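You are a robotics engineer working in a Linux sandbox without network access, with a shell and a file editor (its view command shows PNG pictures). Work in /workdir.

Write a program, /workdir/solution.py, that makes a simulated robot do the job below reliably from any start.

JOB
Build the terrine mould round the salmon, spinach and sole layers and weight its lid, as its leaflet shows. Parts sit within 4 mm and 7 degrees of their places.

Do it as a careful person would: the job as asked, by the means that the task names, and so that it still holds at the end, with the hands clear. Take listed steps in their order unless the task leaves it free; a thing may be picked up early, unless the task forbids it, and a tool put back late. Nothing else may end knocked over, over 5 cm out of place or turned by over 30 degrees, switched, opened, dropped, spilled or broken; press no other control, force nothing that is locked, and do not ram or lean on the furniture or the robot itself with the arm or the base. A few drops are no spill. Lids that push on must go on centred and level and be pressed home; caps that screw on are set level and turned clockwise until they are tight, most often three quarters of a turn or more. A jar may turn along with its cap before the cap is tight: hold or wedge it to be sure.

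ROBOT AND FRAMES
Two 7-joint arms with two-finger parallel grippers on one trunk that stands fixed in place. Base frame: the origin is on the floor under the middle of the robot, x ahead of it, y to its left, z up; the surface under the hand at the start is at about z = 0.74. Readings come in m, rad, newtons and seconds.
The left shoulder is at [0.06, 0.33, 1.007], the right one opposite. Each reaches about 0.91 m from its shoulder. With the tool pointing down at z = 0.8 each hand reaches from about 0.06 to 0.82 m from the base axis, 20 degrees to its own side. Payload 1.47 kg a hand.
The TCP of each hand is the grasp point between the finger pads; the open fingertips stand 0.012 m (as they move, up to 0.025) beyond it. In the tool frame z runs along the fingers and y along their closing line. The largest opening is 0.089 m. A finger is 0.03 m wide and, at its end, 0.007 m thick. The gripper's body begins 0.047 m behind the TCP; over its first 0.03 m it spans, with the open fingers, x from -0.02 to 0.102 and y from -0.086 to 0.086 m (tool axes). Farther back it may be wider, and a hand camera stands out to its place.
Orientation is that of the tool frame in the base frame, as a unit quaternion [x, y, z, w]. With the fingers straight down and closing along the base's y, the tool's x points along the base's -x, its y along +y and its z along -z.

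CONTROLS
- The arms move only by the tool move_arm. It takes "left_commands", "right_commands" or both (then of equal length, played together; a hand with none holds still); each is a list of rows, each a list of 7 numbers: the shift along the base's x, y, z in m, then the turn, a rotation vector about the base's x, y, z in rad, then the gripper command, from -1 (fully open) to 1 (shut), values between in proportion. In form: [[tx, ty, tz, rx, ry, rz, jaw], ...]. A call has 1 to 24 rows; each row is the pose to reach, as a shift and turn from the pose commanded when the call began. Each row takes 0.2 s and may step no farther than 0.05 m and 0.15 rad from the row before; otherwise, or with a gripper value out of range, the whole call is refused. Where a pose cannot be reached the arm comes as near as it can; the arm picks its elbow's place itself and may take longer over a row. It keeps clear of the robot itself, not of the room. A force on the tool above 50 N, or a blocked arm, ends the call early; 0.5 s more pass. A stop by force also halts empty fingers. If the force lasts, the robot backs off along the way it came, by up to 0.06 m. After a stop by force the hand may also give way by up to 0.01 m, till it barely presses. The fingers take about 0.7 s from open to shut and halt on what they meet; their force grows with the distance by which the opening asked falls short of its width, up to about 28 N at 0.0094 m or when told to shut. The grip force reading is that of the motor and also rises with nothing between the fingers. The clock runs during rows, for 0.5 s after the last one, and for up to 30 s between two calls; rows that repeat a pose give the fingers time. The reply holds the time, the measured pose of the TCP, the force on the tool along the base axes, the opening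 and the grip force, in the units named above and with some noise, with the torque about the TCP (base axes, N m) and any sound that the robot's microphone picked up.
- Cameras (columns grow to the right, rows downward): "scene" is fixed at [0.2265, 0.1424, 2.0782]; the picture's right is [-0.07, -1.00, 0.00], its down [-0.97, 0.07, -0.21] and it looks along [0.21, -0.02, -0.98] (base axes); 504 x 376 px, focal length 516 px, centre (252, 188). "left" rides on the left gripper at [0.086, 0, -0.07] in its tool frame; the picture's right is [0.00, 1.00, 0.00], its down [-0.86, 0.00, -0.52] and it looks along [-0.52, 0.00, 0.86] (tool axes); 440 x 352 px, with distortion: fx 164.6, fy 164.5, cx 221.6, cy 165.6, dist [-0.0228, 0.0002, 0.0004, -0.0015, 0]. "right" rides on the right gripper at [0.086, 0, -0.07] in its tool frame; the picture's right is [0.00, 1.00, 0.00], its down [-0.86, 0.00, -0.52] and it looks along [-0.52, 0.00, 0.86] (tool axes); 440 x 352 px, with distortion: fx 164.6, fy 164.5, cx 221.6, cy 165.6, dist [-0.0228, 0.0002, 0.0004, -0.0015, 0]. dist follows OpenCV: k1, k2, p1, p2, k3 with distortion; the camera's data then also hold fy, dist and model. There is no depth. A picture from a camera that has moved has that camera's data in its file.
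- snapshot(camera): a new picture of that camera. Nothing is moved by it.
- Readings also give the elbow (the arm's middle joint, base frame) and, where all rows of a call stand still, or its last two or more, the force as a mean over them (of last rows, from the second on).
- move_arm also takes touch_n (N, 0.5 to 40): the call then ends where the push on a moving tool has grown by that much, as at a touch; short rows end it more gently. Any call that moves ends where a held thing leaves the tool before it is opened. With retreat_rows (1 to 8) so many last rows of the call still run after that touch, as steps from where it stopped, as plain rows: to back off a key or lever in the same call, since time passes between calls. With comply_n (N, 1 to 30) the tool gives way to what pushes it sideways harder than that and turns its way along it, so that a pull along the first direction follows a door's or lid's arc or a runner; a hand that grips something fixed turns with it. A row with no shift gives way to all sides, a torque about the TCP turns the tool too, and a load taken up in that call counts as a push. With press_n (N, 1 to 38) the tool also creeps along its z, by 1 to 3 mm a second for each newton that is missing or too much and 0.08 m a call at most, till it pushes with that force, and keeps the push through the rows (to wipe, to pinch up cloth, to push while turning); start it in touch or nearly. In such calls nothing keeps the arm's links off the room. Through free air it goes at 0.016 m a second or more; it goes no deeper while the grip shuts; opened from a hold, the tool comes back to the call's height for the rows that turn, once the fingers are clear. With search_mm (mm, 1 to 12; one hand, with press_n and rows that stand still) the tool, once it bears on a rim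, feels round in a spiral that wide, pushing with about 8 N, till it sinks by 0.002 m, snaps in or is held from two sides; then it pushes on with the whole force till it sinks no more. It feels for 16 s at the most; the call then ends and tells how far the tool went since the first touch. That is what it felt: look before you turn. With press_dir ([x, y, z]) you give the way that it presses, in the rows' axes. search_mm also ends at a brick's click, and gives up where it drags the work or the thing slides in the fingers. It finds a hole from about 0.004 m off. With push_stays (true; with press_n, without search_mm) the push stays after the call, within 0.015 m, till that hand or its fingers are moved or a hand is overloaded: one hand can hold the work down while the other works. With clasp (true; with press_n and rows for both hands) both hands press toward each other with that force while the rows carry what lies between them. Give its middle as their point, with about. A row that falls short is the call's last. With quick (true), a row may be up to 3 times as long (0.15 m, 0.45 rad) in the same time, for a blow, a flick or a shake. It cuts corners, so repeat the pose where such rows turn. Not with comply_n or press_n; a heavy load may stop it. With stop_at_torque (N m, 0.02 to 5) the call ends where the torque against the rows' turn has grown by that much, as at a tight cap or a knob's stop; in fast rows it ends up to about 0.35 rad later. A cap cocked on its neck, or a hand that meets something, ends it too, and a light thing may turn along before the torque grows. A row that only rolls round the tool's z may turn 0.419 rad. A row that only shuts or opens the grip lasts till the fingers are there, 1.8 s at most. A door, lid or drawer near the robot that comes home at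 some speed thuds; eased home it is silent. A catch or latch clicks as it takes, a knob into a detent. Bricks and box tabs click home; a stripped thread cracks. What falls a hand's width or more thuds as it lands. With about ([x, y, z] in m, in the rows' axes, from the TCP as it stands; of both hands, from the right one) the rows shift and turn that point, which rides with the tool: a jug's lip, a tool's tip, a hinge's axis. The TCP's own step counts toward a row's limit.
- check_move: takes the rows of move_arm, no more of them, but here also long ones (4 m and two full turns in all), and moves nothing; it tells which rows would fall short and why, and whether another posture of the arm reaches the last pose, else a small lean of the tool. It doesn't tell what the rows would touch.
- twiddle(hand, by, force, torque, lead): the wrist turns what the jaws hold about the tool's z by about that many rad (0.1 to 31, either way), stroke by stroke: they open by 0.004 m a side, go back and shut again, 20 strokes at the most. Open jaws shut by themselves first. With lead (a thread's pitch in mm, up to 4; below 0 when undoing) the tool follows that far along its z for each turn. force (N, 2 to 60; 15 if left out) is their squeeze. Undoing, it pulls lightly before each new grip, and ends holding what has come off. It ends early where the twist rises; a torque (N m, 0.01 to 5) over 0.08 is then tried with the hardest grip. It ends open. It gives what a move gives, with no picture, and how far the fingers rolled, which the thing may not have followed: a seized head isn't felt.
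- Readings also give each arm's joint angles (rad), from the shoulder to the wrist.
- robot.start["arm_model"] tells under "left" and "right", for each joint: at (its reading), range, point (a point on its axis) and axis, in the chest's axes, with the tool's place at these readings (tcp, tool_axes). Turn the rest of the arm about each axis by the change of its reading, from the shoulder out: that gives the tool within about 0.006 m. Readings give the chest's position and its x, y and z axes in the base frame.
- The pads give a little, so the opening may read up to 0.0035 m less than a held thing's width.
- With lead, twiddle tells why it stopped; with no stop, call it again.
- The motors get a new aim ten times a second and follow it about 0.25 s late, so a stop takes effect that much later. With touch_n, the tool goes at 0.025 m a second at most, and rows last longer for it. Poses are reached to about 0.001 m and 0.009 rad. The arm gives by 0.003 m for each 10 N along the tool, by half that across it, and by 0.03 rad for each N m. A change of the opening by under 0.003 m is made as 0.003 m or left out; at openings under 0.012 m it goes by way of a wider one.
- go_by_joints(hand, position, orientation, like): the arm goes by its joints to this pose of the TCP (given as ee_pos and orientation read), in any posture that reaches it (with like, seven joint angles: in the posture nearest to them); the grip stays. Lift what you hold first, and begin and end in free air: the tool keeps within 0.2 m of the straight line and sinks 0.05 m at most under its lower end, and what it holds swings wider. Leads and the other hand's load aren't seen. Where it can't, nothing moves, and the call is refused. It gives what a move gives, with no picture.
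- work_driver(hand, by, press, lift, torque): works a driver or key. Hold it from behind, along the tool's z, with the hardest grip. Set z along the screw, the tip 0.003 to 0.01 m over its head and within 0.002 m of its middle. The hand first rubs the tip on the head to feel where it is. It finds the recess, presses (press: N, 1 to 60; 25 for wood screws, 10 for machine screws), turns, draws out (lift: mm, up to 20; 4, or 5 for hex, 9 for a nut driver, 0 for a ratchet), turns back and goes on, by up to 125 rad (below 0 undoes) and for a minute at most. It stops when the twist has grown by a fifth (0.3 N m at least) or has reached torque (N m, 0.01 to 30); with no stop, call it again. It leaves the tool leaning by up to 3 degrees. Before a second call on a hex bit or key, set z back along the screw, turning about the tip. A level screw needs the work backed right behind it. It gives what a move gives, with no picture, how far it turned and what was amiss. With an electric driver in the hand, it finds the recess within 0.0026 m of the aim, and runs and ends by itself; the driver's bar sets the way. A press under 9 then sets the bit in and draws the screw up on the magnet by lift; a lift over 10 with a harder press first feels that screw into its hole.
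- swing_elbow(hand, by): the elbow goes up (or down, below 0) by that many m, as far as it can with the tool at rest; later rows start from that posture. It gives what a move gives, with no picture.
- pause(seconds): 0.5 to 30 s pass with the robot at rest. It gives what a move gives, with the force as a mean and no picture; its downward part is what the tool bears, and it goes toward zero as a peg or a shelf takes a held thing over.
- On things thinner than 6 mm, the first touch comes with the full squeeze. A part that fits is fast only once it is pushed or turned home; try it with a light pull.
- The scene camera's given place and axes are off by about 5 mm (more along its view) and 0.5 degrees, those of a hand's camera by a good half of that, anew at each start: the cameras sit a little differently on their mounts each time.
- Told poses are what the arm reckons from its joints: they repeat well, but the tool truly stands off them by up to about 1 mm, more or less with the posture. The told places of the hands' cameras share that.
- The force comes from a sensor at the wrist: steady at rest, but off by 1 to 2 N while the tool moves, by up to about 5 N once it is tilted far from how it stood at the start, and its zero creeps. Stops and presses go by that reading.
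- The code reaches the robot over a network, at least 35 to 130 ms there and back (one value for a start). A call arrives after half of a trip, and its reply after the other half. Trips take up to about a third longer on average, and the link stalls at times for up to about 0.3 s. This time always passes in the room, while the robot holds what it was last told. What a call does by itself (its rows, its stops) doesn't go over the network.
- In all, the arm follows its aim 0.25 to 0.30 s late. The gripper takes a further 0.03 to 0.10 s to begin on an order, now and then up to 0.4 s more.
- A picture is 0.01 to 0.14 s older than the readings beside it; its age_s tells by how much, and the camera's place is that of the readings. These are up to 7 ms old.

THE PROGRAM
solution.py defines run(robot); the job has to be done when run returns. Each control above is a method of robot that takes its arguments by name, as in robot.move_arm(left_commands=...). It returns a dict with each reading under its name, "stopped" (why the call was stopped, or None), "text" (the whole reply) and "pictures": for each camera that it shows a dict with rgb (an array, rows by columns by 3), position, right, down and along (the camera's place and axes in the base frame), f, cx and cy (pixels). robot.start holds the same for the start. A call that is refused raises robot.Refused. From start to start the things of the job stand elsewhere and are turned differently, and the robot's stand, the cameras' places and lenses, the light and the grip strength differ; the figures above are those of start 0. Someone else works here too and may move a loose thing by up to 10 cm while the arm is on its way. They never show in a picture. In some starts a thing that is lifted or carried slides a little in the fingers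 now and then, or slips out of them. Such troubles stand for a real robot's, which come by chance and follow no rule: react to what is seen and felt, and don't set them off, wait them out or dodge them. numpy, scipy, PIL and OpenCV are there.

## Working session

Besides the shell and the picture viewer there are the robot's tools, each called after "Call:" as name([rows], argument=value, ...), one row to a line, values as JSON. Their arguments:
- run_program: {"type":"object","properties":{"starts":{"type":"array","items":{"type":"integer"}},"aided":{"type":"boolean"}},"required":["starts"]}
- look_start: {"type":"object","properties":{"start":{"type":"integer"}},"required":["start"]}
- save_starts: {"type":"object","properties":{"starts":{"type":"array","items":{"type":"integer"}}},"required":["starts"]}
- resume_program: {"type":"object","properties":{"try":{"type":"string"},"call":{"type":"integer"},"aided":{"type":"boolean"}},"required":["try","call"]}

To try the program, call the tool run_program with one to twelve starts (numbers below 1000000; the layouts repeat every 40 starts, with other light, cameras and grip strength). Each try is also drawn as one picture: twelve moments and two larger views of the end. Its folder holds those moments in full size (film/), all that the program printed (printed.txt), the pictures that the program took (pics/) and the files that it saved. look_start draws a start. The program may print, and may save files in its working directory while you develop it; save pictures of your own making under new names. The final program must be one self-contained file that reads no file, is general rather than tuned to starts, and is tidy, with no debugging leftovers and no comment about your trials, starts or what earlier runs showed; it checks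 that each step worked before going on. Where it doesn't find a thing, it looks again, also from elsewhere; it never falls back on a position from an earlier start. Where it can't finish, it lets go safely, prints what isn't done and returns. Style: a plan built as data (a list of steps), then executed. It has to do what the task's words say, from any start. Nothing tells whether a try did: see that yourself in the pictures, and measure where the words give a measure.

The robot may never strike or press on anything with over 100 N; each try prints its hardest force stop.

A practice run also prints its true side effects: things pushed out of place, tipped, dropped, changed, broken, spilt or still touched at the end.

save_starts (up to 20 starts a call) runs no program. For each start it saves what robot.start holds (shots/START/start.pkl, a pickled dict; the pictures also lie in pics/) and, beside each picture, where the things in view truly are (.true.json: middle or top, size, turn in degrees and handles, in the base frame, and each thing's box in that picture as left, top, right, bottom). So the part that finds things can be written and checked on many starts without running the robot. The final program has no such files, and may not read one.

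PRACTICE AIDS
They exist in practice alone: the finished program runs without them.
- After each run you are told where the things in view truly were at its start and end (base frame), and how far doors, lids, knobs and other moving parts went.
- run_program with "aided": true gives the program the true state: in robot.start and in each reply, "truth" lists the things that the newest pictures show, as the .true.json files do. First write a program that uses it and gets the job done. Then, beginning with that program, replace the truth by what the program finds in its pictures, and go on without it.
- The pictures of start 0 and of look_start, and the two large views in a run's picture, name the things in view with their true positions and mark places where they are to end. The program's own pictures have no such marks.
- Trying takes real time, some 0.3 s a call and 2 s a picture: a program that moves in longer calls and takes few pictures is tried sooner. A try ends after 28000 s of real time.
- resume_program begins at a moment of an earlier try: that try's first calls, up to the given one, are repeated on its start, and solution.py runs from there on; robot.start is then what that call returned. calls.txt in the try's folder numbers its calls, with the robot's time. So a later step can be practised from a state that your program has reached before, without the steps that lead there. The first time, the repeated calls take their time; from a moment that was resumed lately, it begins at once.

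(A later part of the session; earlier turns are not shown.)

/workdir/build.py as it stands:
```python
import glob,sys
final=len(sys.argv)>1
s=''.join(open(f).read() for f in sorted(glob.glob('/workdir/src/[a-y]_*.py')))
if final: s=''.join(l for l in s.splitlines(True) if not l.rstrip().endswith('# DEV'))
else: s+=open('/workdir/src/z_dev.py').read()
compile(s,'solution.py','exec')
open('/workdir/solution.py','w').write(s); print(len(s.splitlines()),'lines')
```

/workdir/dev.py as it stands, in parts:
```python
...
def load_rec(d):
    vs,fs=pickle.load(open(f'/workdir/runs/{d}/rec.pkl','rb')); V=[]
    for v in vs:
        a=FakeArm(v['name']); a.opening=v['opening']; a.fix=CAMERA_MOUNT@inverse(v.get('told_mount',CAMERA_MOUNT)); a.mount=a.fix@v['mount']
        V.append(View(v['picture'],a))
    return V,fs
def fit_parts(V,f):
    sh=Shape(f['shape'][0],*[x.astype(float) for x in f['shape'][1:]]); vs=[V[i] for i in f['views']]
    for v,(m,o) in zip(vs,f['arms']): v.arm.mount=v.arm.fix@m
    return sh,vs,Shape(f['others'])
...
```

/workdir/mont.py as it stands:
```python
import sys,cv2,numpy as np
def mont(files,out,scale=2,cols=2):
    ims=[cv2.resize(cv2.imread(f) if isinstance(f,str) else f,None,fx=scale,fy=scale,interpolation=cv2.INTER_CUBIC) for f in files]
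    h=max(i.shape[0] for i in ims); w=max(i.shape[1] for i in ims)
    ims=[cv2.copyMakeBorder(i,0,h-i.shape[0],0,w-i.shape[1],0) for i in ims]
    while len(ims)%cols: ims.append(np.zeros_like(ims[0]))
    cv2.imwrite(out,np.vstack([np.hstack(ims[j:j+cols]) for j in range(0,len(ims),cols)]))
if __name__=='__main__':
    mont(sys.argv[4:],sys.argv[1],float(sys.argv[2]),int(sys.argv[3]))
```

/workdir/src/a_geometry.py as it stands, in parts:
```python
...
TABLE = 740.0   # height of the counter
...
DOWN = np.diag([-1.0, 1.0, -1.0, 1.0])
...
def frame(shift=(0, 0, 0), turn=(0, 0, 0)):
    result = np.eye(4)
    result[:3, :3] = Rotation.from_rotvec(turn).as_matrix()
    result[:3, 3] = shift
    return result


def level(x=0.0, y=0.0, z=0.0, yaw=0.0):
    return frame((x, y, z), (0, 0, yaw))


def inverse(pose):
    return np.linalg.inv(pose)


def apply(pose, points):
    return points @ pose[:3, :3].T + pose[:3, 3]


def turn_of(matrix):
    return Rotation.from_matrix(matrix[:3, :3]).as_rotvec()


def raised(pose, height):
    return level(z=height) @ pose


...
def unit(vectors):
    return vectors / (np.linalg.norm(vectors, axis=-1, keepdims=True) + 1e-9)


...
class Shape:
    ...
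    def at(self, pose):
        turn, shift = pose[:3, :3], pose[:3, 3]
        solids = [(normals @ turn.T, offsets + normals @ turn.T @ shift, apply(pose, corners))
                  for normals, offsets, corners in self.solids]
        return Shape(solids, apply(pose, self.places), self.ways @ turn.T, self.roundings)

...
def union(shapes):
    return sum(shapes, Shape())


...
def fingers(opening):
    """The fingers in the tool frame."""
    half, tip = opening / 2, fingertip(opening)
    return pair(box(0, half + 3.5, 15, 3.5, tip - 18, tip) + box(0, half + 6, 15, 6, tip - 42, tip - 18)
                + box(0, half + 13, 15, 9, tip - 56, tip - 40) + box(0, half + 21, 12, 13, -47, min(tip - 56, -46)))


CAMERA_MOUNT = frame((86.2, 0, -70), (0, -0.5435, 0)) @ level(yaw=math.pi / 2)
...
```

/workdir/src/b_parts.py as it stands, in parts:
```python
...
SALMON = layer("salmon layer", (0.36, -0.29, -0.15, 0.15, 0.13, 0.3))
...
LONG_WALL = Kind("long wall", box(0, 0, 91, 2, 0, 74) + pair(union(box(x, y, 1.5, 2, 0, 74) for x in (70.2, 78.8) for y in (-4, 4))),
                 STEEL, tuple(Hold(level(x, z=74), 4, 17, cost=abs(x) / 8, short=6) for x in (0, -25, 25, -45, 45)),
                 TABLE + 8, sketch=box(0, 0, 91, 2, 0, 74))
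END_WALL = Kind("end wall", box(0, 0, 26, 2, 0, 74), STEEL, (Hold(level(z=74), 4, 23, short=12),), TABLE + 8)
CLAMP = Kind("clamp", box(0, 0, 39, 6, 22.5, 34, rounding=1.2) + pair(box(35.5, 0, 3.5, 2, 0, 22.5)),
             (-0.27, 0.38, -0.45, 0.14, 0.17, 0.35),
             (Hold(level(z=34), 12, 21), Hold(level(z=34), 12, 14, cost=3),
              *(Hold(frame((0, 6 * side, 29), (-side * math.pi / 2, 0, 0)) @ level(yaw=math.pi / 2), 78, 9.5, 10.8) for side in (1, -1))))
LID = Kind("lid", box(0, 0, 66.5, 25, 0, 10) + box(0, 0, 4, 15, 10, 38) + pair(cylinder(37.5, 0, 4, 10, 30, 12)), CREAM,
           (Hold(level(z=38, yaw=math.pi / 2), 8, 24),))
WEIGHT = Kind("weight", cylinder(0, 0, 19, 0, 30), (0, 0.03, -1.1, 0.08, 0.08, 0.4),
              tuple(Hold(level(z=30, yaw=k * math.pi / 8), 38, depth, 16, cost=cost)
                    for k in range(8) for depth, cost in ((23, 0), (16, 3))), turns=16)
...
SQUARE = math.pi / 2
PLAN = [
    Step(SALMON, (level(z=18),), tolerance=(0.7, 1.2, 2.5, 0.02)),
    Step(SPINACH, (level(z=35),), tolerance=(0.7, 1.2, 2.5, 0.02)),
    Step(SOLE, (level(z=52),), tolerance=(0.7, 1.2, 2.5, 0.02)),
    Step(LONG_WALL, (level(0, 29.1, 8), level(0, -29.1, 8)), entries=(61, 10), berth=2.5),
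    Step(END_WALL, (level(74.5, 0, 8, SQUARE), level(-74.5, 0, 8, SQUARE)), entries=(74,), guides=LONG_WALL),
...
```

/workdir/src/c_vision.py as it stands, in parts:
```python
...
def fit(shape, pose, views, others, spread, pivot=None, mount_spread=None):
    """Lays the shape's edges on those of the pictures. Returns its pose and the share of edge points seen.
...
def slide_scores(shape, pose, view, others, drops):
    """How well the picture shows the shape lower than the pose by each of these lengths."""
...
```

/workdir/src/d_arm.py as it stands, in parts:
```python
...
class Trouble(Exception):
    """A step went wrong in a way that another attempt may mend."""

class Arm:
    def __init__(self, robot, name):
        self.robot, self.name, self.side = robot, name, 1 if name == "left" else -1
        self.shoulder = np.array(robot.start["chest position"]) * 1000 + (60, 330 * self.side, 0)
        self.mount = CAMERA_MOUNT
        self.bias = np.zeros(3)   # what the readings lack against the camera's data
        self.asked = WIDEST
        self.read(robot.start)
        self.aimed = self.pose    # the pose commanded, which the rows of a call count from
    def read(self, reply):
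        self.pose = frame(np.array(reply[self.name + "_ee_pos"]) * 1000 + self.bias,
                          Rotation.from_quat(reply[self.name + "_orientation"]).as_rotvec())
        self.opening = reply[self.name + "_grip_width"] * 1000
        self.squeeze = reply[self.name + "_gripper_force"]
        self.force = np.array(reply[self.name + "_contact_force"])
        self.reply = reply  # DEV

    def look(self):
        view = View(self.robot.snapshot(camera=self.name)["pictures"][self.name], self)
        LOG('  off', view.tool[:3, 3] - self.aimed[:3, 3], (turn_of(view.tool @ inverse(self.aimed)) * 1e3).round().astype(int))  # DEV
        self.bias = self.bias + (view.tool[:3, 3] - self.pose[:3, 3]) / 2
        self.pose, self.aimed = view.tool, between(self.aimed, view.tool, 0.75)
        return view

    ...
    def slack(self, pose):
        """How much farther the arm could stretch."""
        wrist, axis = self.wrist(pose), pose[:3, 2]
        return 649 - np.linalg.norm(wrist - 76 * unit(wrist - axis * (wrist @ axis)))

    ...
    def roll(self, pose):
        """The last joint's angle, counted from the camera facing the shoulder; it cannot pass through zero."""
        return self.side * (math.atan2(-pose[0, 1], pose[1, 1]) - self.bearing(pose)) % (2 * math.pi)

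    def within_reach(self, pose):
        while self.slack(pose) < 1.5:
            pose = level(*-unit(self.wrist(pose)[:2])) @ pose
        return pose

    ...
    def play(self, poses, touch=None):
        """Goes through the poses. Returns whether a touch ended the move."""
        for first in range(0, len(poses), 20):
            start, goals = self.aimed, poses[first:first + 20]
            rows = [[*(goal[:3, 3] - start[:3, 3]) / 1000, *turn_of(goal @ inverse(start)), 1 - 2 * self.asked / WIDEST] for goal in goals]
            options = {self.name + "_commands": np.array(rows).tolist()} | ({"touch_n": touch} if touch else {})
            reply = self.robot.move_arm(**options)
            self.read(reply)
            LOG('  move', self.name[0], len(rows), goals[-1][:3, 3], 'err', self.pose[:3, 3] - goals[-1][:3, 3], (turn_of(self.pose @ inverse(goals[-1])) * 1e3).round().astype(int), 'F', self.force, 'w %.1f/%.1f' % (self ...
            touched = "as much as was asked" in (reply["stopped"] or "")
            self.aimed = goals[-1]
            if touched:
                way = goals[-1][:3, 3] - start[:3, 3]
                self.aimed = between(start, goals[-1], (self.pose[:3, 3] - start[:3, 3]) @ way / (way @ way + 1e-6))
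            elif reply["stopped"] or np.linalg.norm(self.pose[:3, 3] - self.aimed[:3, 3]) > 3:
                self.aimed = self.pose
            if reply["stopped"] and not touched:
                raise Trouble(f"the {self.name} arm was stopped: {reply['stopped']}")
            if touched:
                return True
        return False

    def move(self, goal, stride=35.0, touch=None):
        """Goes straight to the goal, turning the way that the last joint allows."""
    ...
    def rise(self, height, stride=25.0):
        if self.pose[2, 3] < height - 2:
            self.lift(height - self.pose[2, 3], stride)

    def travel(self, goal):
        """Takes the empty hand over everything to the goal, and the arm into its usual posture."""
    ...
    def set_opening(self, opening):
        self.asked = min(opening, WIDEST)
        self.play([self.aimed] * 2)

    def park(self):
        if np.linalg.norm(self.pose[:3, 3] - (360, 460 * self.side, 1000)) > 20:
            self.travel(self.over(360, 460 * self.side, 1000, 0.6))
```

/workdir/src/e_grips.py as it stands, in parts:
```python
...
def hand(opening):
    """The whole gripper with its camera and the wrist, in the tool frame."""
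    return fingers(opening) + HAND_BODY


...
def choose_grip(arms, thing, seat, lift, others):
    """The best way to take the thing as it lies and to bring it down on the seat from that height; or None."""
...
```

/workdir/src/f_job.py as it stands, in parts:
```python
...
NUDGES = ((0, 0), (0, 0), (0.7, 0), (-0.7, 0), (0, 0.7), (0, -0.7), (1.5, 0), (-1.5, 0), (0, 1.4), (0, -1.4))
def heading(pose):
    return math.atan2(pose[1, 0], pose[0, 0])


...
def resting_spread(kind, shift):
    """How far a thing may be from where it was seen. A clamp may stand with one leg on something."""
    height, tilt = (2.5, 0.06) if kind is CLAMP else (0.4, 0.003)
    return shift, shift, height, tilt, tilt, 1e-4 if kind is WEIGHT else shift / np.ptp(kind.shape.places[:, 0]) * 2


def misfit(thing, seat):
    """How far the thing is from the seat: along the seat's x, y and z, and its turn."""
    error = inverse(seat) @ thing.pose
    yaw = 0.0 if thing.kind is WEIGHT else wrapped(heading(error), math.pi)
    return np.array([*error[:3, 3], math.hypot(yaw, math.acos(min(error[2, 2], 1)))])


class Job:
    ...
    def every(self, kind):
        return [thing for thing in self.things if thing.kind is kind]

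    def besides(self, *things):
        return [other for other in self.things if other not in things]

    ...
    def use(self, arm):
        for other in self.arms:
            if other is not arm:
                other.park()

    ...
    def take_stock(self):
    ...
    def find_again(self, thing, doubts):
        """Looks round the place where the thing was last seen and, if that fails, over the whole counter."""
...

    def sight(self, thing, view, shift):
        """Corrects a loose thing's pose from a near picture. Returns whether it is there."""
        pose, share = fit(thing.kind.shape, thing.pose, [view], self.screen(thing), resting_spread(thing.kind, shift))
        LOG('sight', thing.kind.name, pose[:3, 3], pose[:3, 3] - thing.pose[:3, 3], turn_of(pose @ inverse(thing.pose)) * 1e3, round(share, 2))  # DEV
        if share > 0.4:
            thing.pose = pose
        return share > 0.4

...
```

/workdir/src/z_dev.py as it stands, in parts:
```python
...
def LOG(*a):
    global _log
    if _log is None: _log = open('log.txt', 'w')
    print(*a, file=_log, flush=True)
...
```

```bash
cd /workdir && cat >> dev.py <<'E'
def kind_of(sh):
    n=len(sh.solids); e=np.ptp(sh.places,axis=0)
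    return {9:LONG_WALL,3:CLAMP,4:LID}.get(n) or (END_WALL if e[2]>70 else WEIGHT if e[2]>25 else SALMON)
E
cat > t8.py <<'E'
from dev import *
for run in sys.argv[1:]:
  V,F=load_rec(run)
  for i,f in enumerate(F):
    if f['who']=='sight' and F[i+1:i+2] and F[i+1]['who']=='sight' and F[i+1]['views'][0]==f['views'][0]+1:
        sh,vs,oth=fit_parts(V,f); k=kind_of(sh); _,vs2,_=fit_parts(V,F[i+1]); P0=f['pose']; out=k.name[:6]
        P1,s1=fit(k.shape,P0,vs,oth,resting_spread(k,4)); P2,s2=fit(k.shape,P1,vs2,oth,resting_spread(k,1)); P3,s3=fit(k.shape,P1,vs+vs2,oth,resting_spread(k,2))
        for P,s in((P1,s1),(P2,s2),(P3,s3)): d=inverse(P3)@P if P is not P3 else inverse(P0)@P; out+=f' | {d[:3,3].round(1)} {heading(d)*1e3:.0f} {s:.2f}'
        print(out)
E
time python3 t8.py 014_start0 014_start9 010_start9
```

```text
salmon | [-0.   0.1  0.3] -3 0.81 | [-0.1 -0.   0. ] -0 0.92 | [ 0.8  0.5 -0.4] -4 0.89
salmon | [ 0. -0. -0.] -0 0.91 | [ 0. -0. -0.] -0 0.00 | [-0.6  0.1  0. ] -4 0.92
salmon | [0.1 0.1 0.5] 1 0.90 | [ 0.1 -0.   0.1] 0 0.89 | [-0.8 -0.7 -0.6] -2 0.94
salmon | [-0.   0.   0.1] 0 1.00 | [-0.   0.   0.1] 0 0.00 | [ 0.4  0.1 -0.3] 2 1.00
salmon | [ 0.9 -0.2  0.3] 0 1.00 | [-0.1  0.1 -0. ] -0 1.00 | [ 0.9  0.8 -0.5] -5 0.93
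salmon | [-0.  -0.1  0.2] -0 0.73 | [-0.1  0.2  0.2] -2 0.90 | [-0.  -0.9 -0.6] -3 0.81
long w | [-0.2  0.2 -0. ] -0 0.91 | [ 0.1 -0.3  0. ] 1 0.82 | [ 0.8  0.7 -0. ] -31 0.86
long w | [-0. -0.  0.] -0 0.67 | [-0. -0.  0.] -0 0.00 | [ 0.1 -0.1 -0.1] 6 0.67
long w | [-0.  -0.1 -0. ] -1 0.89 | [-0.1  0.4  0. ] -3 0.79 | [ 2.2  0.8 -0. ] -31 0.83
long w | [-0.   0.2 -0.1] 2 0.53 | [-0.   0.3 -0.1] 2 0.65 | [-0.4 -0.6 -0. ] 6 0.61
end wa | [ 1.6 -0.1  0. ] 0 0.69 | [1.4 0.1 0. ] 1 0.79 | [-1.   0.  -0.1] -4 0.76
end wa | [-0.  0.  0.] 1 0.53 | [-0.  0.  0.] 1 0.00 | [-0.   0.6 -0.1] -7 0.51
end wa | [-0.1  0.2 -0. ] 16 0.90 | [0. 0. 0.] 6 0.72 | [-0.5  1.9  0. ] -39 0.84
end wa | [-0. -0.  0.] -0 1.00 | [-0. -0.  0.] -0 0.00 | [ 0.2  0.1 -0.1] -4 1.00
clamp | [-0.3  0.2  0.4] 0 0.97 | [-0.1  0.   0.1] -0 0.98 | [ 0.6 -0.9 -0.5] -0 0.97
clamp | [-0.  -0.  -0.1] 2 0.92 | [ 0.3  0.1 -0.9] -2 0.50 | [-0.9 -0.3  0.8] 1 0.70
clamp | [0.6 1.3 0.1] 2 0.86 | [0.2 0.7 0.3] -2 0.85 | [-1.7 -1.8 -0.7] -8 0.85
clamp | [-0. -0. -0.] 0 0.90 | [-0. -0. -0.] 0 0.00 | [ 0.9  1.3 -0. ] -7 0.90
lid | [ 0.3  0.  -0.1] -0 0.94 | [-0.1 -0.1  0. ] 1 0.85 | [0.1 0.4 0.1] -8 0.88
lid | [ 0. -0. -0.] 0 0.83 | [ 0. -0. -0.] 0 0.00 | [-0.6  0.9  0.1] -1 0.83
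weight | [ 0.1 -0.   0.4] -0 0.92 | [ 0.1 -0.   0.1] -0 0.93 | [-0.8 -0.4 -0.5] 0 0.95
weight | [-0.  -0.   0.3] -0 0.58 | [-0.  -0.   0.3] -0 0.00 | [ 0.7 -0.1 -0.5] -0 0.66
weight | [-0.4 -0.1  0.3] -0 0.94 | [ 0.  -0.1  0.1] -0 0.96 | [-0.   0.5 -0.4] -0 0.96
salmon | [0.2 0.4 0.5] -1 0.93 | [-0.1 -0.  -0. ] 0 0.92 | [ 0.3 -1.2 -0.6] 3 0.90
salmon | [-0.  -0.  -0.1] 0 0.95 | [ 0.1  0.6 -0. ] 2 0.80 | [-0.4  0.5  0.2] 0 0.87
salmon | [-0.4 -0.3  0.1] -6 0.68 | [-0.1  0.1 -0.3] -2 0.88 | [ 0.9 -0.2 -0. ] 4 0.81
salmon | [ 0.  0. -0.] -0 0.89 | [ 0.  -0.1 -0. ] -0 0.07 | [-1.1  0.3  0. ] 1 0.83
salmon | [ 0.2 -0.2  0.3] -1 0.91 | [-0.1  0.1 -0. ] 1 0.98 | [-0.5 -0.8 -0.7] 1 0.94
salmon | [-0.  -0.1  0.3] 0 0.76 | [-0.2  0.6  0.4] 1 0.81 | [ 0.2 -1.5 -0.9] 5 0.76
long w | [-0.   0.2 -0. ] -1 0.83 | [-0.1  0.1 -0. ] -1 0.80 | [-1.1 -1.1  0.1] 15 0.78
long w | [ 0.  -0.1  0. ] 0 0.77 | [ 0.   0.4 -0. ] 1 1.00 | [-0.6 -0.8 -0.1] 5 0.78
long w | [-0.2  0.5 -0.1] -1 0.74 | [ 0.1  0.1 -0. ] 1 0.73 | [-0.1 -1.4  0.2] 13 0.77
salmon | [ 0.4  0.4 -0. ] 3 0.91 | [-0.1 -0.1 -0. ] 1 0.94 | [ 0.5 -1.2 -0.1] -12 0.89
salmon | [-0.1 -0.   0.2] -1 0.85 | [-0.1 -0.2  0.1] 4 0.72 | [-0.   1.2 -0.4] 7 0.80
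salmon | [-0.1 -1.1  0.1] -24 0.61 | [ 0.   0.  -0.2] -2 0.78 | [ 0.  -2.9 -0.1] 13 0.74
salmon | [-0.  -0.   0.1] -0 0.78 | [-0.   0.1  0.1] 0 0.29 | [-2.1  1.1 -0.2] 1 0.76
salmon | [ 0.2 -0.   0.3] -0 0.97 | [-0.2  0.   0.1] 0 0.97 | [ 0.  -0.4 -0.5] -10 0.97
salmon | [ 0.  -0.1 -0. ] -1 0.73 | [-0.3  0.2  0. ] -3 0.90 | [-0.1  1.8 -0. ] -5 0.76
long w | [-0.1 -0.  -0.1] 4 0.78 | [-0.   0.2  0. ] -3 0.75 | [ 0.3 -1.2  0.1] 5 0.75
long w | [ 0.3  0.2 -0. ] 3 0.86 | [-0.2 -0.3  0.1] 2 0.62 | [ 0.   0.  -0.1] 0 0.71
long w | [ 0.  -0.4  0. ] 8 0.76 | [ 0.  -0.4  0. ] 8 0.00 | [ 0.4 -0.1 -0.1] -7 0.76
long w | [-0.   0.4 -0.1] 3 0.86 | [-0.1  0.3 -0.1] -2 0.71 | [-0.4 -1.1  0.2] 7 0.83
long w | [-0.  0. -0.] 0 0.78 | [-0.4  0.7 -0. ] 7 0.45 | [-0.5 -3.4  0. ] 8 0.72
end wa | [-0.1 -0.2  0. ] 7 0.78 | [-0.   0.1 -0. ] 0 0.78 | [ 0.8 -0.8 -0. ] -24 0.79
end wa | [0.4 0.4 0. ] -7 0.89 | [-0.  -0.3 -0. ] -5 0.72 | [ 1. -1. -0.] 1 0.80
end wa | [-0. -0.  0.] -0 0.91 | [-0. -0.  0.] -0 0.00 | [ 1.9 -0.5 -0. ] -5 0.88
end wa | [ 0.4 -1.4  0. ] 20 0.39 | [ 0.4 -0.5  0. ] 19 0.33 | [ 1.2  8.7 -0. ] -243 0.42
real	0m10.932s
user	0m17.435s
sys	0m1.288s
```

```bash
cd /workdir && python3 - <<'E'
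p='src/f_job.py'; s=open(p).read()
a=s.index("    def sight(self, thing")
s=s[:a]+'''    def sight(self, thing, views, shift):
        """Corrects a loose thing's pose from near pictures, of which the last has to show it."""
        kind, screen = thing.kind, self.screen(thing)
        pose, _ = fit(kind.shape, thing.pose, views, screen, resting_spread(kind, shift))
        _, share = fit(kind.shape, pose, views[-1:], screen, resting_spread(kind, 0.3))
        LOG('sight', kind.name, pose[:3, 3], pose[:3, 3] - thing.pose[:3, 3], turn_of(pose @ inverse(thing.pose)) * 1e3, round(share, 2))  # DEV
        if share < 0.5:
            raise Trouble(f"the {kind.name} is not where it was")
        thing.pose = pose

    def sight_mould(self, views, shift):
        """Corrects the pose of the base with all that is built on it."""
        built = [thing for thing in self.things if thing.place is not None]
        before = self.base.pose
        shape = union(thing.shape for thing in built).at(inverse(before))
        pose, share = fit(shape, level(*before[:2, 3], TABLE, heading(before)), views, self.screen(*built),
                          (shift, shift, 0.6, 0.002, 0.002, shift / 150))
        LOG('mould', pose[:3, 3], (inverse(before) @ pose)[:3, 3], turn_of(inverse(before) @ pose) * 1e3, round(share, 2))  # DEV
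        if share < 0.4:
            raise Trouble("the mould is not where it was")
        for thing in built:
            thing.pose = pose @ inverse(before) @ thing.pose

    def sight_load(self, thing, grip, view):
        """Where the thing is, which may have slid down in the fingers. Returns by how much."""
        shape, pose = thing.kind.held or thing.kind.shape, view.tool @ inverse(grip.tool)
        drops = np.arange(-3, grip.hold.depth, 0.5)
        scores = slide_scores(shape, pose, view, self.screen(thing), drops)
        slide = drops[np.argmax(scores + 0.06 * (abs(drops) < 1))]
        LOG('load', thing.kind.name, slide, '%.2f/%.2f' % (scores.max(), scores[abs(drops - slide) > 2.5].max()))  # DEV
        slide = slide if slide > 1.2 else 0.0
        thing.pose = raised(pose, -slide)
        return slide

    # ------------------------------------------------------------ handling things

    def choose(self, step):
        """The next part of the step, its place and its grip, such that the other part can follow."""
        loose = [thing for thing in self.every(step.kind) if thing.place is None]
        free = [place for place in step.places if not any(thing.place is place for thing in self.things)]
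        lift = max(step.entries, default=0) + 14
        moves = list(itertools.product(loose, free))
        astray = [(thing, place) for thing, place in moves if np.linalg.norm(misfit(thing, self.base.pose @ place)[:2]) < 20]
        plans = [astray[:1]] if astray else [zip(loose, places) for places in itertools.permutations(free)]
        plans = [[(thing, place, choose_grip(self.arms, thing, self.base.pose @ place, lift, self.besides(thing)))
                  for thing, place in plan] for plan in plans]
        plan = min(plans, key=lambda moves: sum(grip.cost if grip else 1e3 for _, _, grip in moves))
        thing, place, grip = min(plan, key=lambda move: move[2].cost if move[2] else 1e3)
        if grip is None:
            raise Defeat(f"no grip takes the {step.kind.name} to its place")
        LOG('\\nCHOOSE', thing.kind.name, thing.pose[:3, 3], place[:3, 3], grip.arm.name, 'cost %.1f' % grip.cost, 'tilt %.0f' % np.degrees(np.arcsin((thing.pose @ grip.tool)[2, 0])), 'depth', grip.hold.depth)  # DEV
        return thing, place, grip

    def clear_height(self, load, start, goal, ignored=()):
        """How high the TCP has to be for the load, given in the tool frame, to pass over what lies between two poses."""
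        way = np.linspace(start[:2, 3], goal[:2, 3], 20)
        places = union(other.shape for other in self.besides(*ignored)).places
        passed = np.linalg.norm(places[:, None, :2] - way, axis=2).min(1) < 125
        hang = max((pose[2, 3] - apply(pose, load.places)[:, 2]).max() for pose in (start, goal))
        return places[passed, 2].max(initial=TABLE) + hang + 24

    def pick(self, thing, grip):
        """Looks at the thing from above and from close by, and takes hold of it."""
        arm, hold = grip.arm, grip.hold
        self.use(arm)
        arm.set_opening(hold.width + hold.room)
        tool = thing.pose @ grip.tool
        aside = (thing.pose - tool @ CAMERA_MOUNT)[:2, 3]
        overhead = level(*unit(aside) * np.clip(np.linalg.norm(aside) - 30, 0, 60)) @ tool
        height = max(self.clear_height(hand(arm.asked), tool, overhead) - tool[2, 3], 60)
        arm.travel(arm.within_reach(raised(overhead, height)))
        views = [arm.look()]
        self.sight(thing, views, 4)
        arm.move(raised(thing.pose @ grip.tool, height))
        arm.move(raised(thing.pose @ grip.tool, hold.depth + 6), 15)
        self.sight(thing, views + [arm.look()], 1.5)
        if arm.move(raised(thing.pose @ grip.tool, 3), 3, touch=3) or arm.move(thing.pose @ grip.tool, 1.5, touch=3):
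            raise Trouble(f"the fingers met something beside the {thing.kind.name}")
        arm.set_opening(hold.squeeze)
        self.check_hold(thing, grip)
        view = arm.look()
        slip = inverse(view.tool @ inverse(grip.tool) @ hold.face) @ thing.pose @ hold.face
        LOG('slip', slip[:3, 3], turn_of(slip) * 1e3, 'w %.1f/%.1f' % (arm.opening, arm.squeeze))  # DEV
        grip.tool = hold.face @ inverse(frame(slip[:3, 3] * (1, 0, 1), turn_of(slip) * (0, 1, 0))) @ inverse(hold.face) @ grip.tool

    def check_hold(self, thing, grip):
        if abs(grip.arm.opening - grip.hold.width + 0.8) > 2.5 or grip.arm.squeeze < 1.5:
            raise Trouble(f"the {thing.kind.name} is not in the fingers")

    def carry(self, thing, grip, goal):
        """Takes the thing over what is on its way, and down to the goal."""
        arm = grip.arm
        load = hand(arm.opening) + thing.kind.shape.at(inverse(grip.tool))
        height = max(self.clear_height(load, arm.pose, goal, [thing]), goal[2, 3], arm.pose[2, 3] + 25)
        arm.lift(20, 7)
        self.check_hold(thing, grip)
        arm.rise(height)
        arm.move(raised(goal, height - goal[2, 3]), 30)
        if height > goal[2, 3] + 2:
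            arm.move(goal, 15)
        self.check_hold(thing, grip)

    def aim(self, thing, grip, step, place, shift):
        """From one picture of both: the seat on the mould, and how far the held thing has slid."""
        view = grip.arm.look()
        slide = self.sight_load(thing, grip, view)
        self.sight_mould([view], shift)
        mouth, strays = np.array([0, 0, max(step.entries, default=0.0)]), []
        for guide in self.every(step.guides):
            guide.pose, share = fit(guide.kind.shape, guide.pose, [view], self.screen(guide), (0.5, 0.5, 0.2, 0.002, 0.002, 0.003))
            flip = level(yaw=round(heading(inverse(self.base.pose @ guide.place) @ guide.pose) / math.pi) * math.pi)
            strays.append(apply(guide.pose @ flip @ inverse(guide.place) @ place, mouth) - apply(self.base.pose @ place, mouth))
            LOG('guide', misfit(guide, self.base.pose @ guide.place) * (1, 1, 1, 1e3), round(share, 2))  # DEV
        stray = np.mean(strays, axis=0)[:2] if strays else (0, 0)
        base = level(*self.base.pose[:3, 3], heading(self.base.pose))
        return level(*stray) @ base @ place, slide

    def insert(self, thing, grip, step, place):
        """Brings the held thing down through each narrow opening till it stands on its seat."""
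        arm, entries = grip.arm, step.entries or (0,)

        def lower(height, stride, shift=(0, 0), touch=2.5):
            touched = arm.move(seat @ level(*shift, height + slide) @ grip.flip @ grip.tool, stride, touch)
            self.check_hold(thing, grip)
            return touched

        def reached():
            return (inverse(seat) @ arm.pose @ inverse(grip.tool))[2, 3] - slide

        self.carry(thing, grip, raised(self.base.pose @ place @ grip.flip @ grip.tool, entries[0] + 24))
        seat, slide = self.aim(thing, grip, step, place, 3)
        for entry, following in zip(entries, entries[1:] + (None,)):
            berth = np.array([0, math.copysign(step.berth, place[1, 3]) if following else 0])
            for nudge in NUDGES:
                lower(entry + 6, 4, berth + nudge)
                seat, slide = self.aim(thing, grip, step, place, 1)
                touched = lower(entry + 3, 1.5, berth + nudge)
                touched = touched or entry and lower(entry - 3.5, 0.7, berth + nudge)
                touched = touched or following and lower(following + 6, 3, berth + nudge)
                LOG('entry', entry, nudge, touched, 'height %.1f' % reached())  # DEV
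                if not touched or not entry or reached() < 2:
                    break
                arm.lift(5, 2.5)
            else:
                raise Trouble(f"the {thing.kind.name} does not go in")
        floor = max(grip.hold.short - slide, -3) if grip.hold.short else -3
        touched = touched or reached() > max(floor, 0) + 4 and lower(max(floor, 0) + 3, 3, nudge, touch=4)
        touched = touched or lower(floor, 0.7, nudge, touch=1.5)
        LOG('seat', touched, 'height %.1f' % reached())  # DEV
        thing.pose = raised(arm.pose @ inverse(grip.tool), -slide)

    def let_go(self, grip):
        grip.arm.set_opening(grip.hold.width + 12)
        grip.arm.lift(25, 8)
        grip.arm.lift(35, 20)

    def inspect(self, thing, arm, step, place):
        """Looks along and across the mould to see that the thing sits in its place now that the fingers are off it."""
        views = [arm.look()]
        across = min((self.base.pose @ level(yaw=turn) @ DOWN @ level(-75) for turn in (SQUARE, -SQUARE)),
                     key=lambda pose: (not 0.4 < arm.roll(pose) < 5.9, -arm.slack(raised(pose, 140))))
        height = max(self.clear_height(hand(arm.opening), arm.pose, across), TABLE + 130)
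        arm.rise(height)
        arm.move(raised(across, height - across[2, 3]))
        views.append(arm.look())
        kind, screen = thing.kind, self.screen(thing)
        pose, drops = level(*thing.pose[:2, 3], TABLE + place[2, 3], heading(thing.pose)), np.arange(-26, 3.0)
        scores = sum(slide_scores(kind.shape, pose, view, screen, drops) for view in views)
        thing.pose = raised(pose, -drops[np.argmax(scores + 0.1 * (abs(drops) < 2))])
        self.sight_mould(views, 1)
        thing.pose, share = fit(kind.shape, thing.pose, views, screen, (1.5, 1.5, 0.6, 0.006, 0.006, 1e-4 if kind is WEIGHT else 0.02))
        error = misfit(thing, self.base.pose @ place)
        LOG('INSPECT', thing.kind.name, round(share, 2), error * (1, 1, 1, 1e3), drops[scores.argmax()], '%.2f/%.2f' % (scores.max(), scores[abs(drops - drops[scores.argmax()]) > 2.5].max()))  # DEV
        if share < 0.45:
            raise Trouble(f"the {kind.name} is not seen in its place")
        return all(abs(error) < step.tolerance)

    def do(self, step):
        doubts = 0
        for _ in range(7):
            thing, place, grip = self.choose(step)
            try:
                self.pick(thing, grip)
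                self.insert(thing, grip, step, place)
                self.let_go(grip)
                if self.inspect(thing, grip.arm, step, place):
                    thing.place = place
            except Trouble as trouble:
                LOG('TROUBLE', trouble)  # DEV
                if "go in" in str(trouble) or "mould" in str(trouble):
                    raise
                self.let_go(grip)
                self.find_again(thing, doubts)
                doubts += 1
            if all(other.place is not None for other in self.every(step.kind)):
                return
        raise Defeat(f"the {step.kind.name} is not in its place")


def run(robot):
    job = Job(robot)
    try:
        job.take_stock()
        for step in PLAN:
            job.do(step)
    except (Trouble, Defeat) as trouble:
        print("Not done:", trouble)
        LOG('TROUBLE', trouble)  # DEV
        return
    for arm in job.arms:
        arm.park()
    print("The mould is built.")
'''
open(p,'w').write(s)
p='src/d_arm.py'; s=open(p).read()
s=s.replace('''class Arm:''','''class Defeat(Exception):
    """The job cannot be finished."""


class Arm:''')
s=s.replace('''            elif reply["stopped"] or np.linalg.norm(self.pose[:3, 3] - self.aimed[:3, 3]) > 3:''','''            elif reply["stopped"] or np.linalg.norm((self.pose - self.aimed) * (100, 100, 100, 1)) > 4:''')
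open(p,'w').write(s)
E
python3 build.py
```

```text
1043 lines
```

Call:
run_program(starts=[9,6,1,2,3,4])

```text
start 9: the program ran to its end; ended at 689 s after 401 calls; force stops 0; side effects: none; picture: runs/015_start9/film.png
truly, at the start (base frame, m): mould base middle [0.586, 0.025, 0.749], turned -90.0 degrees; long wall middle [0.541, 0.297, 0.785], turned -82.0 degrees; end wall middle [0.488, 0.335, 0.785], turned -82.0 degrees; wall clamp middle [0.711, 0.149, 0.757], turned 38.0 degrees; long wall middle [0.589, 0.303, 0.785], turned -82.0 degrees; end wall middle [0.5, 0.245, 0.785], turned -82.0 degrees; wall clamp middle [0.426, 0.12, 0.757], turned -148.0 degrees; salmon layer middle [0.545, -0.194, 0.752], turned -92.0 degrees; spinach layer middle [0.623, -0.196, 0.752], turned -92.0 degrees; sole layer middle [0.467, -0.192, 0.752], turned -92.0 degrees; press lid middle [0.445, -0.009, 0.759], turned 36.0 degrees; press weight middle [0.706, 0.055, 0.755], turned 165.0 degrees; press weight middle [0.759, -0.214, 0.755], turned -99.0 degrees; fillet tray middle [0.545, -0.194, 0.744], turned -92.0 degrees; draining rack middle [0.518, 0.293, 0.75], turned -82.0 degrees; strainer basket middle [0.731, -0.634, 0.781], turned -90.0 degrees
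truly, at the end (base frame, m): mould base middle [0.586, 0.025, 0.749], turned -90.0 degrees; long wall middle [0.557, 0.025, 0.785], turned 90.0 degrees; end wall middle [0.587, -0.05, 0.785], turned -180.0 degrees; wall clamp middle [0.586, 0.099, 0.817], turned 90.0 degrees; long wall middle [0.615, 0.024, 0.785], turned 90.0 degrees; end wall middle [0.587, 0.099, 0.785], turned 180.0 degrees; wall clamp middle [0.586, -0.05, 0.817], turned -90.0 degrees; press lid middle [0.587, 0.024, 0.827], turned 90.0 degrees; press weight middle [0.587, -0.014, 0.833], turned -98.0 degrees; press weight middle [0.588, 0.062, 0.833], turned 173.0 degrees; wire rack middle [0.456, 0.54, 0.755], turned -90.0 degrees; draining rack middle [0.518, 0.293, 0.75], turned -82.0 degrees; drip plate middle [0.616, 0.545, 0.757], turned -90.0 degrees; press ram middle [0.611, -0.678, 0.789], turned -90.0 degrees; fillet tray middle [0.545, -0.194, 0.744], turned -92.0 degrees
The mould is built.

start 6: the program ran to its end; ended at 634 s after 408 calls; force stops 0; side effects: mould clamp is still touched; picture: runs/015_start6/film.png
truly, at the start (base frame, m): mould base middle [0.577, -0.014, 0.749], turned -91.0 degrees; long wall middle [0.52, 0.215, 0.785], turned -90.0 degrees; end wall middle [0.472, 0.26, 0.785], turned -90.0 degrees; wall clamp middle [0.343, 0.205, 0.757], turned -140.0 degrees; long wall middle [0.568, 0.215, 0.785], turned -90.0 degrees; end wall middle [0.472, 0.17, 0.785], turned -90.0 degrees; wall clamp middle [0.423, 0.059, 0.757], turned -126.0 degrees; salmon layer middle [0.497, -0.273, 0.752], turned -87.0 degrees; spinach layer middle [0.575, -0.268, 0.752], turned -87.0 degrees; sole layer middle [0.419, -0.277, 0.752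], turned -87.0 degrees; press lid middle [0.43, -0.083, 0.759], turned -10.0 degrees; press weight middle [0.667, 0.242, 0.755], turned -98.0 degrees; press weight middle [0.669, -0.246, 0.755], turned -16.0 degrees; draining rack middle [0.496, 0.215, 0.75], turned -90.0 degrees; fillet tray middle [0.497, -0.273, 0.744], turned -87.0 degrees; wire rack middle [0.406, 0.49, 0.755], turned -90.0 degrees
truly, at the end (base frame, m): mould base middle [0.576, -0.014, 0.749], turned -91.0 degrees; long wall middle [0.545, -0.013, 0.785], turned -91.0 degrees; end wall middle [0.574, -0.089, 0.785], turned 178.0 degrees; wall clamp middle [0.343, 0.205, 0.757], turned -140.0 degrees; long wall middle [0.606, -0.015, 0.785], turned 89.0 degrees; end wall middle [0.579, 0.06, 0.785], turned 178.0 degrees; wall clamp middle [0.575, -0.087, 0.844], turned -92.0 degrees; sole layer middle [0.576, -0.014, 0.8], turned -92.0 degrees; press lid middle [0.43, -0.083, 0.759], turned -10.0 degrees; press weight middle [0.667, 0.242, 0.755], turned -98.0 degrees; press weight middle [0.669, -0.246, 0.755], turned -16.0 degrees; fillet tray middle [0.497, -0.273, 0.744], turned -87.0 degrees; fish terrine leaflet middle [0.819, -0.054, 0.873], turned -87.0 degrees; wire rack middle [0.406, 0.49, 0.755], turned -90.0 degrees; drip plate middle [0.566, 0.495, 0.757], turned -90.0 degrees; draining rack middle [0.496, 0.215, 0.75], turned -90.0 degrees
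Not done: the clamp does not go in

start 1: the program ran to its end; ended at 314 s after 193 calls; force stops 0; side effects: none; picture: runs/015_start1/film.png
truly, at the start (base frame, m): mould base middle [0.623, -0.115, 0.749], turned -101.0 degrees; long wall middle [0.543, 0.127, 0.785], turned -92.0 degrees; end wall middle [0.497, 0.173, 0.785], turned -92.0 degrees; wall clamp middle [0.453, -0.021, 0.757], turned -99.0 degrees; long wall middle [0.591, 0.125, 0.785], turned -92.0 degrees; end wall middle [0.494, 0.083, 0.785], turned -92.0 degrees; wall clamp middle [0.373, -0.043, 0.757], turned -9.0 degrees; salmon layer middle [0.624, -0.373, 0.752], turned -89.0 degrees; spinach layer middle [0.702, -0.371, 0.752], turned -89.0 degrees; sole layer middle [0.546, -0.374, 0.752], turned -89.0 degrees; press lid middle [0.461, -0.151, 0.759], turned -21.0 degrees; press weight middle [0.704, 0.192, 0.755], turned 85.0 degrees; press weight middle [0.672, 0.063, 0.755], turned 33.0 degrees; fillet tray middle [0.624, -0.373, 0.744], turned -89.0 degrees; draining rack middle [0.519, 0.128, 0.75], turned -92.0 degrees
truly, at the end (base frame, m): mould base middle [0.623, -0.115, 0.749], turned -101.0 degrees; long wall middle [0.543, 0.127, 0.785], turned -92.0 degrees; end wall middle [0.497, 0.173, 0.785], turned -92.0 degrees; wall clamp middle [0.453, -0.021, 0.757], turned -99.0 degrees; long wall middle [0.591, 0.125, 0.785], turned -92.0 degrees; end wall middle [0.494, 0.083, 0.785], turned -92.0 degrees; wall clamp middle [0.373, -0.043, 0.757], turned -9.0 degrees; salmon layer middle [0.623, -0.116, 0.766], turned -101.0 degrees; spinach layer middle [0.622, -0.121, 0.783], turned 79.0 degrees; sole layer middle [0.546, -0.374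, 0.752], turned -89.0 degrees; press lid middle [0.461, -0.151, 0.759], turned -21.0 degrees; press weight middle [0.704, 0.192, 0.755], turned 85.0 degrees; press weight middle [0.672, 0.063, 0.755], turned 33.0 degrees; fish terrine leaflet middle [0.868, -0.193, 0.873], turned -89.0 degrees; wire rack middle [0.456, 0.39, 0.755], turned -90.0 degrees; spirit burner middle [0.506, 0.537, 0.758], turned -90.0 degrees
Not done: the spinach layer was not found

start 2: the program ran to its end; ended at 904 s after 589 calls; force stops 0; side effects: none; picture: runs/015_start2/film.png
truly, at the start (base frame, m): mould base middle [0.693, -0.087, 0.749], turned -177.0 degrees; long wall middle [0.612, 0.12, 0.785], turned -109.0 degrees; end wall middle [0.582, 0.178, 0.785], turned -109.0 degrees; wall clamp middle [0.801, 0.161, 0.757], turned -155.0 degrees; long wall middle [0.657, 0.104, 0.785], turned -109.0 degrees; end wall middle [0.552, 0.093, 0.785], turned -109.0 degrees; wall clamp middle [0.496, 0.071, 0.761], turned -34.0 degrees; salmon layer middle [0.627, -0.349, 0.752], turned -90.0 degrees; spinach layer middle [0.705, -0.35, 0.752], turned -90.0 degrees; sole layer middle [0.549, -0.349, 0.752], turned -90.0 degrees; press lid middle [0.514, -0.123, 0.759], turned -76.0 degrees; press weight middle [0.816, -0.302, 0.755], turned -177.0 degrees; press weight middle [0.756, -0.21, 0.755], turned 66.0 degrees; draining rack middle [0.589, 0.128, 0.75], turned -109.0 degrees; fillet tray middle [0.627, -0.349, 0.744], turned -90.0 degrees; wire rack middle [0.556, 0.39, 0.755], turned -90.0 degrees
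truly, at the end (base frame, m): mould base middle [0.693, -0.087, 0.749], turned -177.0 degrees; long wall middle [0.692, -0.058, 0.785], turned -177.0 degrees; end wall middle [0.768, -0.082, 0.785], turned -87.0 degrees; wall clamp middle [0.619, -0.091, 0.817], turned -177.0 degrees; long wall middle [0.694, -0.116, 0.785], turned -177.0 degrees; end wall middle [0.618, -0.09, 0.785], turned 93.0 degrees; wall clamp middle [0.768, -0.083, 0.817], turned 3.0 degrees; sole layer middle [0.693, -0.088, 0.8], turned 4.0 degrees; press lid middle [0.693, -0.087, 0.827], turned 3.0 degrees; press weight middle [0.73, -0.085, 0.833], turned -174.0 degrees; press weight middle [0.655, -0.089, 0.833], turned -172.0 degrees; wood chip cup middle [0.524, 0.537, 0.75], turned -90.0 degrees; wire rack middle [0.556, 0.39, 0.755], turned -90.0 degrees; spirit burner middle [0.606, 0.537, 0.758], turned -90.0 degrees; sardine middle [0.533, 0.673, 0.752], turned -90.0 degrees; fillet tray middle [0.627, -0.349, 0.744], turned -90.0 degrees
The mould is built.

start 3: the program ran to its end; ended at 671 s after 398 calls; force stops 0; side effects: none; picture: runs/015_start3/film.png
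truly, at the start (base frame, m): mould base middle [0.538, 0.089, 0.749], turned -90.0 degrees; long wall middle [0.52, 0.315, 0.785], turned -90.0 degrees; end wall middle [0.472, 0.36, 0.785], turned -90.0 degrees; wall clamp middle [0.737, 0.327, 0.757], turned 13.0 degrees; long wall middle [0.568, 0.315, 0.785], turned -90.0 degrees; end wall middle [0.472, 0.27, 0.785], turned -90.0 degrees; wall clamp middle [0.469, 0.452, 0.757], turned -132.0 degrees; salmon layer middle [0.481, -0.156, 0.752], turned -94.0 degrees; spinach layer middle [0.559, -0.161, 0.752], turned -94.0 degrees; sole layer middle [0.403, -0.151, 0.752], turned -94.0 degrees; press lid middle [0.397, 0.14, 0.759], turned -25.0 degrees; press weight middle [0.65, 0.004, 0.755], turned 4.0 degrees; press weight middle [0.676, -0.105, 0.755], turned 41.0 degrees; fillet tray middle [0.481, -0.156, 0.744], turned -94.0 degrees; draining rack middle [0.496, 0.315, 0.75], turned -90.0 degrees; drip plate middle [0.566, 0.595, 0.757], turned -90.0 degrees
truly, at the end (base frame, m): mould base middle [0.538, 0.089, 0.749], turned -90.0 degrees; long wall middle [0.505, 0.088, 0.785], turned 90.0 degrees; end wall middle [0.532, 0.163, 0.798], turned 0.0 degrees; wall clamp middle [0.737, 0.327, 0.757], turned 13.0 degrees; long wall middle [0.567, 0.089, 0.785], turned 90.0 degrees; end wall middle [0.533, 0.201, 0.76], turned -126.0 degrees; wall clamp middle [0.469, 0.452, 0.757], turned -132.0 degrees; salmon layer middle [0.538, 0.089, 0.766], turned -89.0 degrees; spinach layer middle [0.537, 0.086, 0.783], turned -90.0 degrees; sole layer middle [0.537, 0.089, 0.8], turned -90.0 degrees; press lid middle [0.397, 0.14, 0.759], turned -25.0 degrees; press weight middle [0.65, 0.004, 0.755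], turned 4.0 degrees; press weight middle [0.676, -0.105, 0.755], turned 41.0 degrees; fish terrine leaflet middle [0.829, 0.022, 0.873], turned -86.0 degrees; wire rack middle [0.406, 0.59, 0.755], turned -90.0 degrees; fillet tray middle [0.481, -0.156, 0.744], turned -94.0 degrees
Not done: the end wall is not in its place

start 4: the program ran to its end; ended at 532 s after 330 calls; force stops 0; side effects: mould clamp is still touched; picture: runs/015_start4/film.png
truly, at the start (base frame, m): mould base middle [0.661, -0.092, 0.749], turned 92.0 degrees; long wall middle [0.634, 0.171, 0.785], turned -96.0 degrees; end wall middle [0.591, 0.22, 0.785], turned -96.0 degrees; wall clamp middle [0.445, -0.012, 0.757], turned -105.0 degrees; long wall middle [0.682, 0.166, 0.785], turned -96.0 degrees; end wall middle [0.582, 0.131, 0.785], turned -96.0 degrees; wall clamp middle [0.457, 0.137, 0.757], turned 138.0 degrees; salmon layer middle [0.609, -0.322, 0.752], turned -89.0 degrees; spinach layer middle [0.687, -0.321, 0.752], turned -89.0 degrees; sole layer middle [0.531, -0.323, 0.752], turned -89.0 degrees; press lid middle [0.793, 0.032, 0.759], turned 88.0 degrees; press weight middle [0.799, -0.318, 0.755], turned -85.0 degrees; press weight middle [0.54, -0.023, 0.755], turned -25.0 degrees; fillet tray middle [0.609, -0.322, 0.744], turned -89.0 degrees; draining rack middle [0.61, 0.173, 0.75], turned -96.0 degrees
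truly, at the end (base frame, m): mould base middle [0.661, -0.092, 0.749], turned 92.0 degrees; long wall middle [0.69, -0.091, 0.785], turned -88.0 degrees; end wall middle [0.658, -0.017, 0.785], turned 2.0 degrees; wall clamp middle [0.665, -0.164, 0.844], turned -88.0 degrees; long wall middle [0.629, -0.092, 0.785], turned -88.0 degrees; end wall middle [0.663, -0.166, 0.785], turned -178.0 degrees; wall clamp middle [0.457, 0.137, 0.757], turned 138.0 degrees; spinach layer middle [0.66, -0.093, 0.783], turned -89.0 degrees; sole layer middle [0.66, -0.091, 0.8], turned -89.0 degrees; press lid middle [0.793, 0.032, 0.759], turned 88.0 degrees; press weight middle [0.799, -0.318, 0.755], turned -85.0 degrees; press weight middle [0.54, -0.023, 0.755], turned -25.0 degrees; fillet tray middle [0.609, -0.322, 0.744], turned -89.0 degrees; wire rack middle [0.506, 0.44, 0.755], turned -90.0 degrees; wood chip cup middle [0.474, 0.587, 0.75], turned -90.0 degrees; fish terrine leaflet middle [0.959, -0.033, 0.873], turned -88.0 degrees
Not done: the clamp does not go in
```

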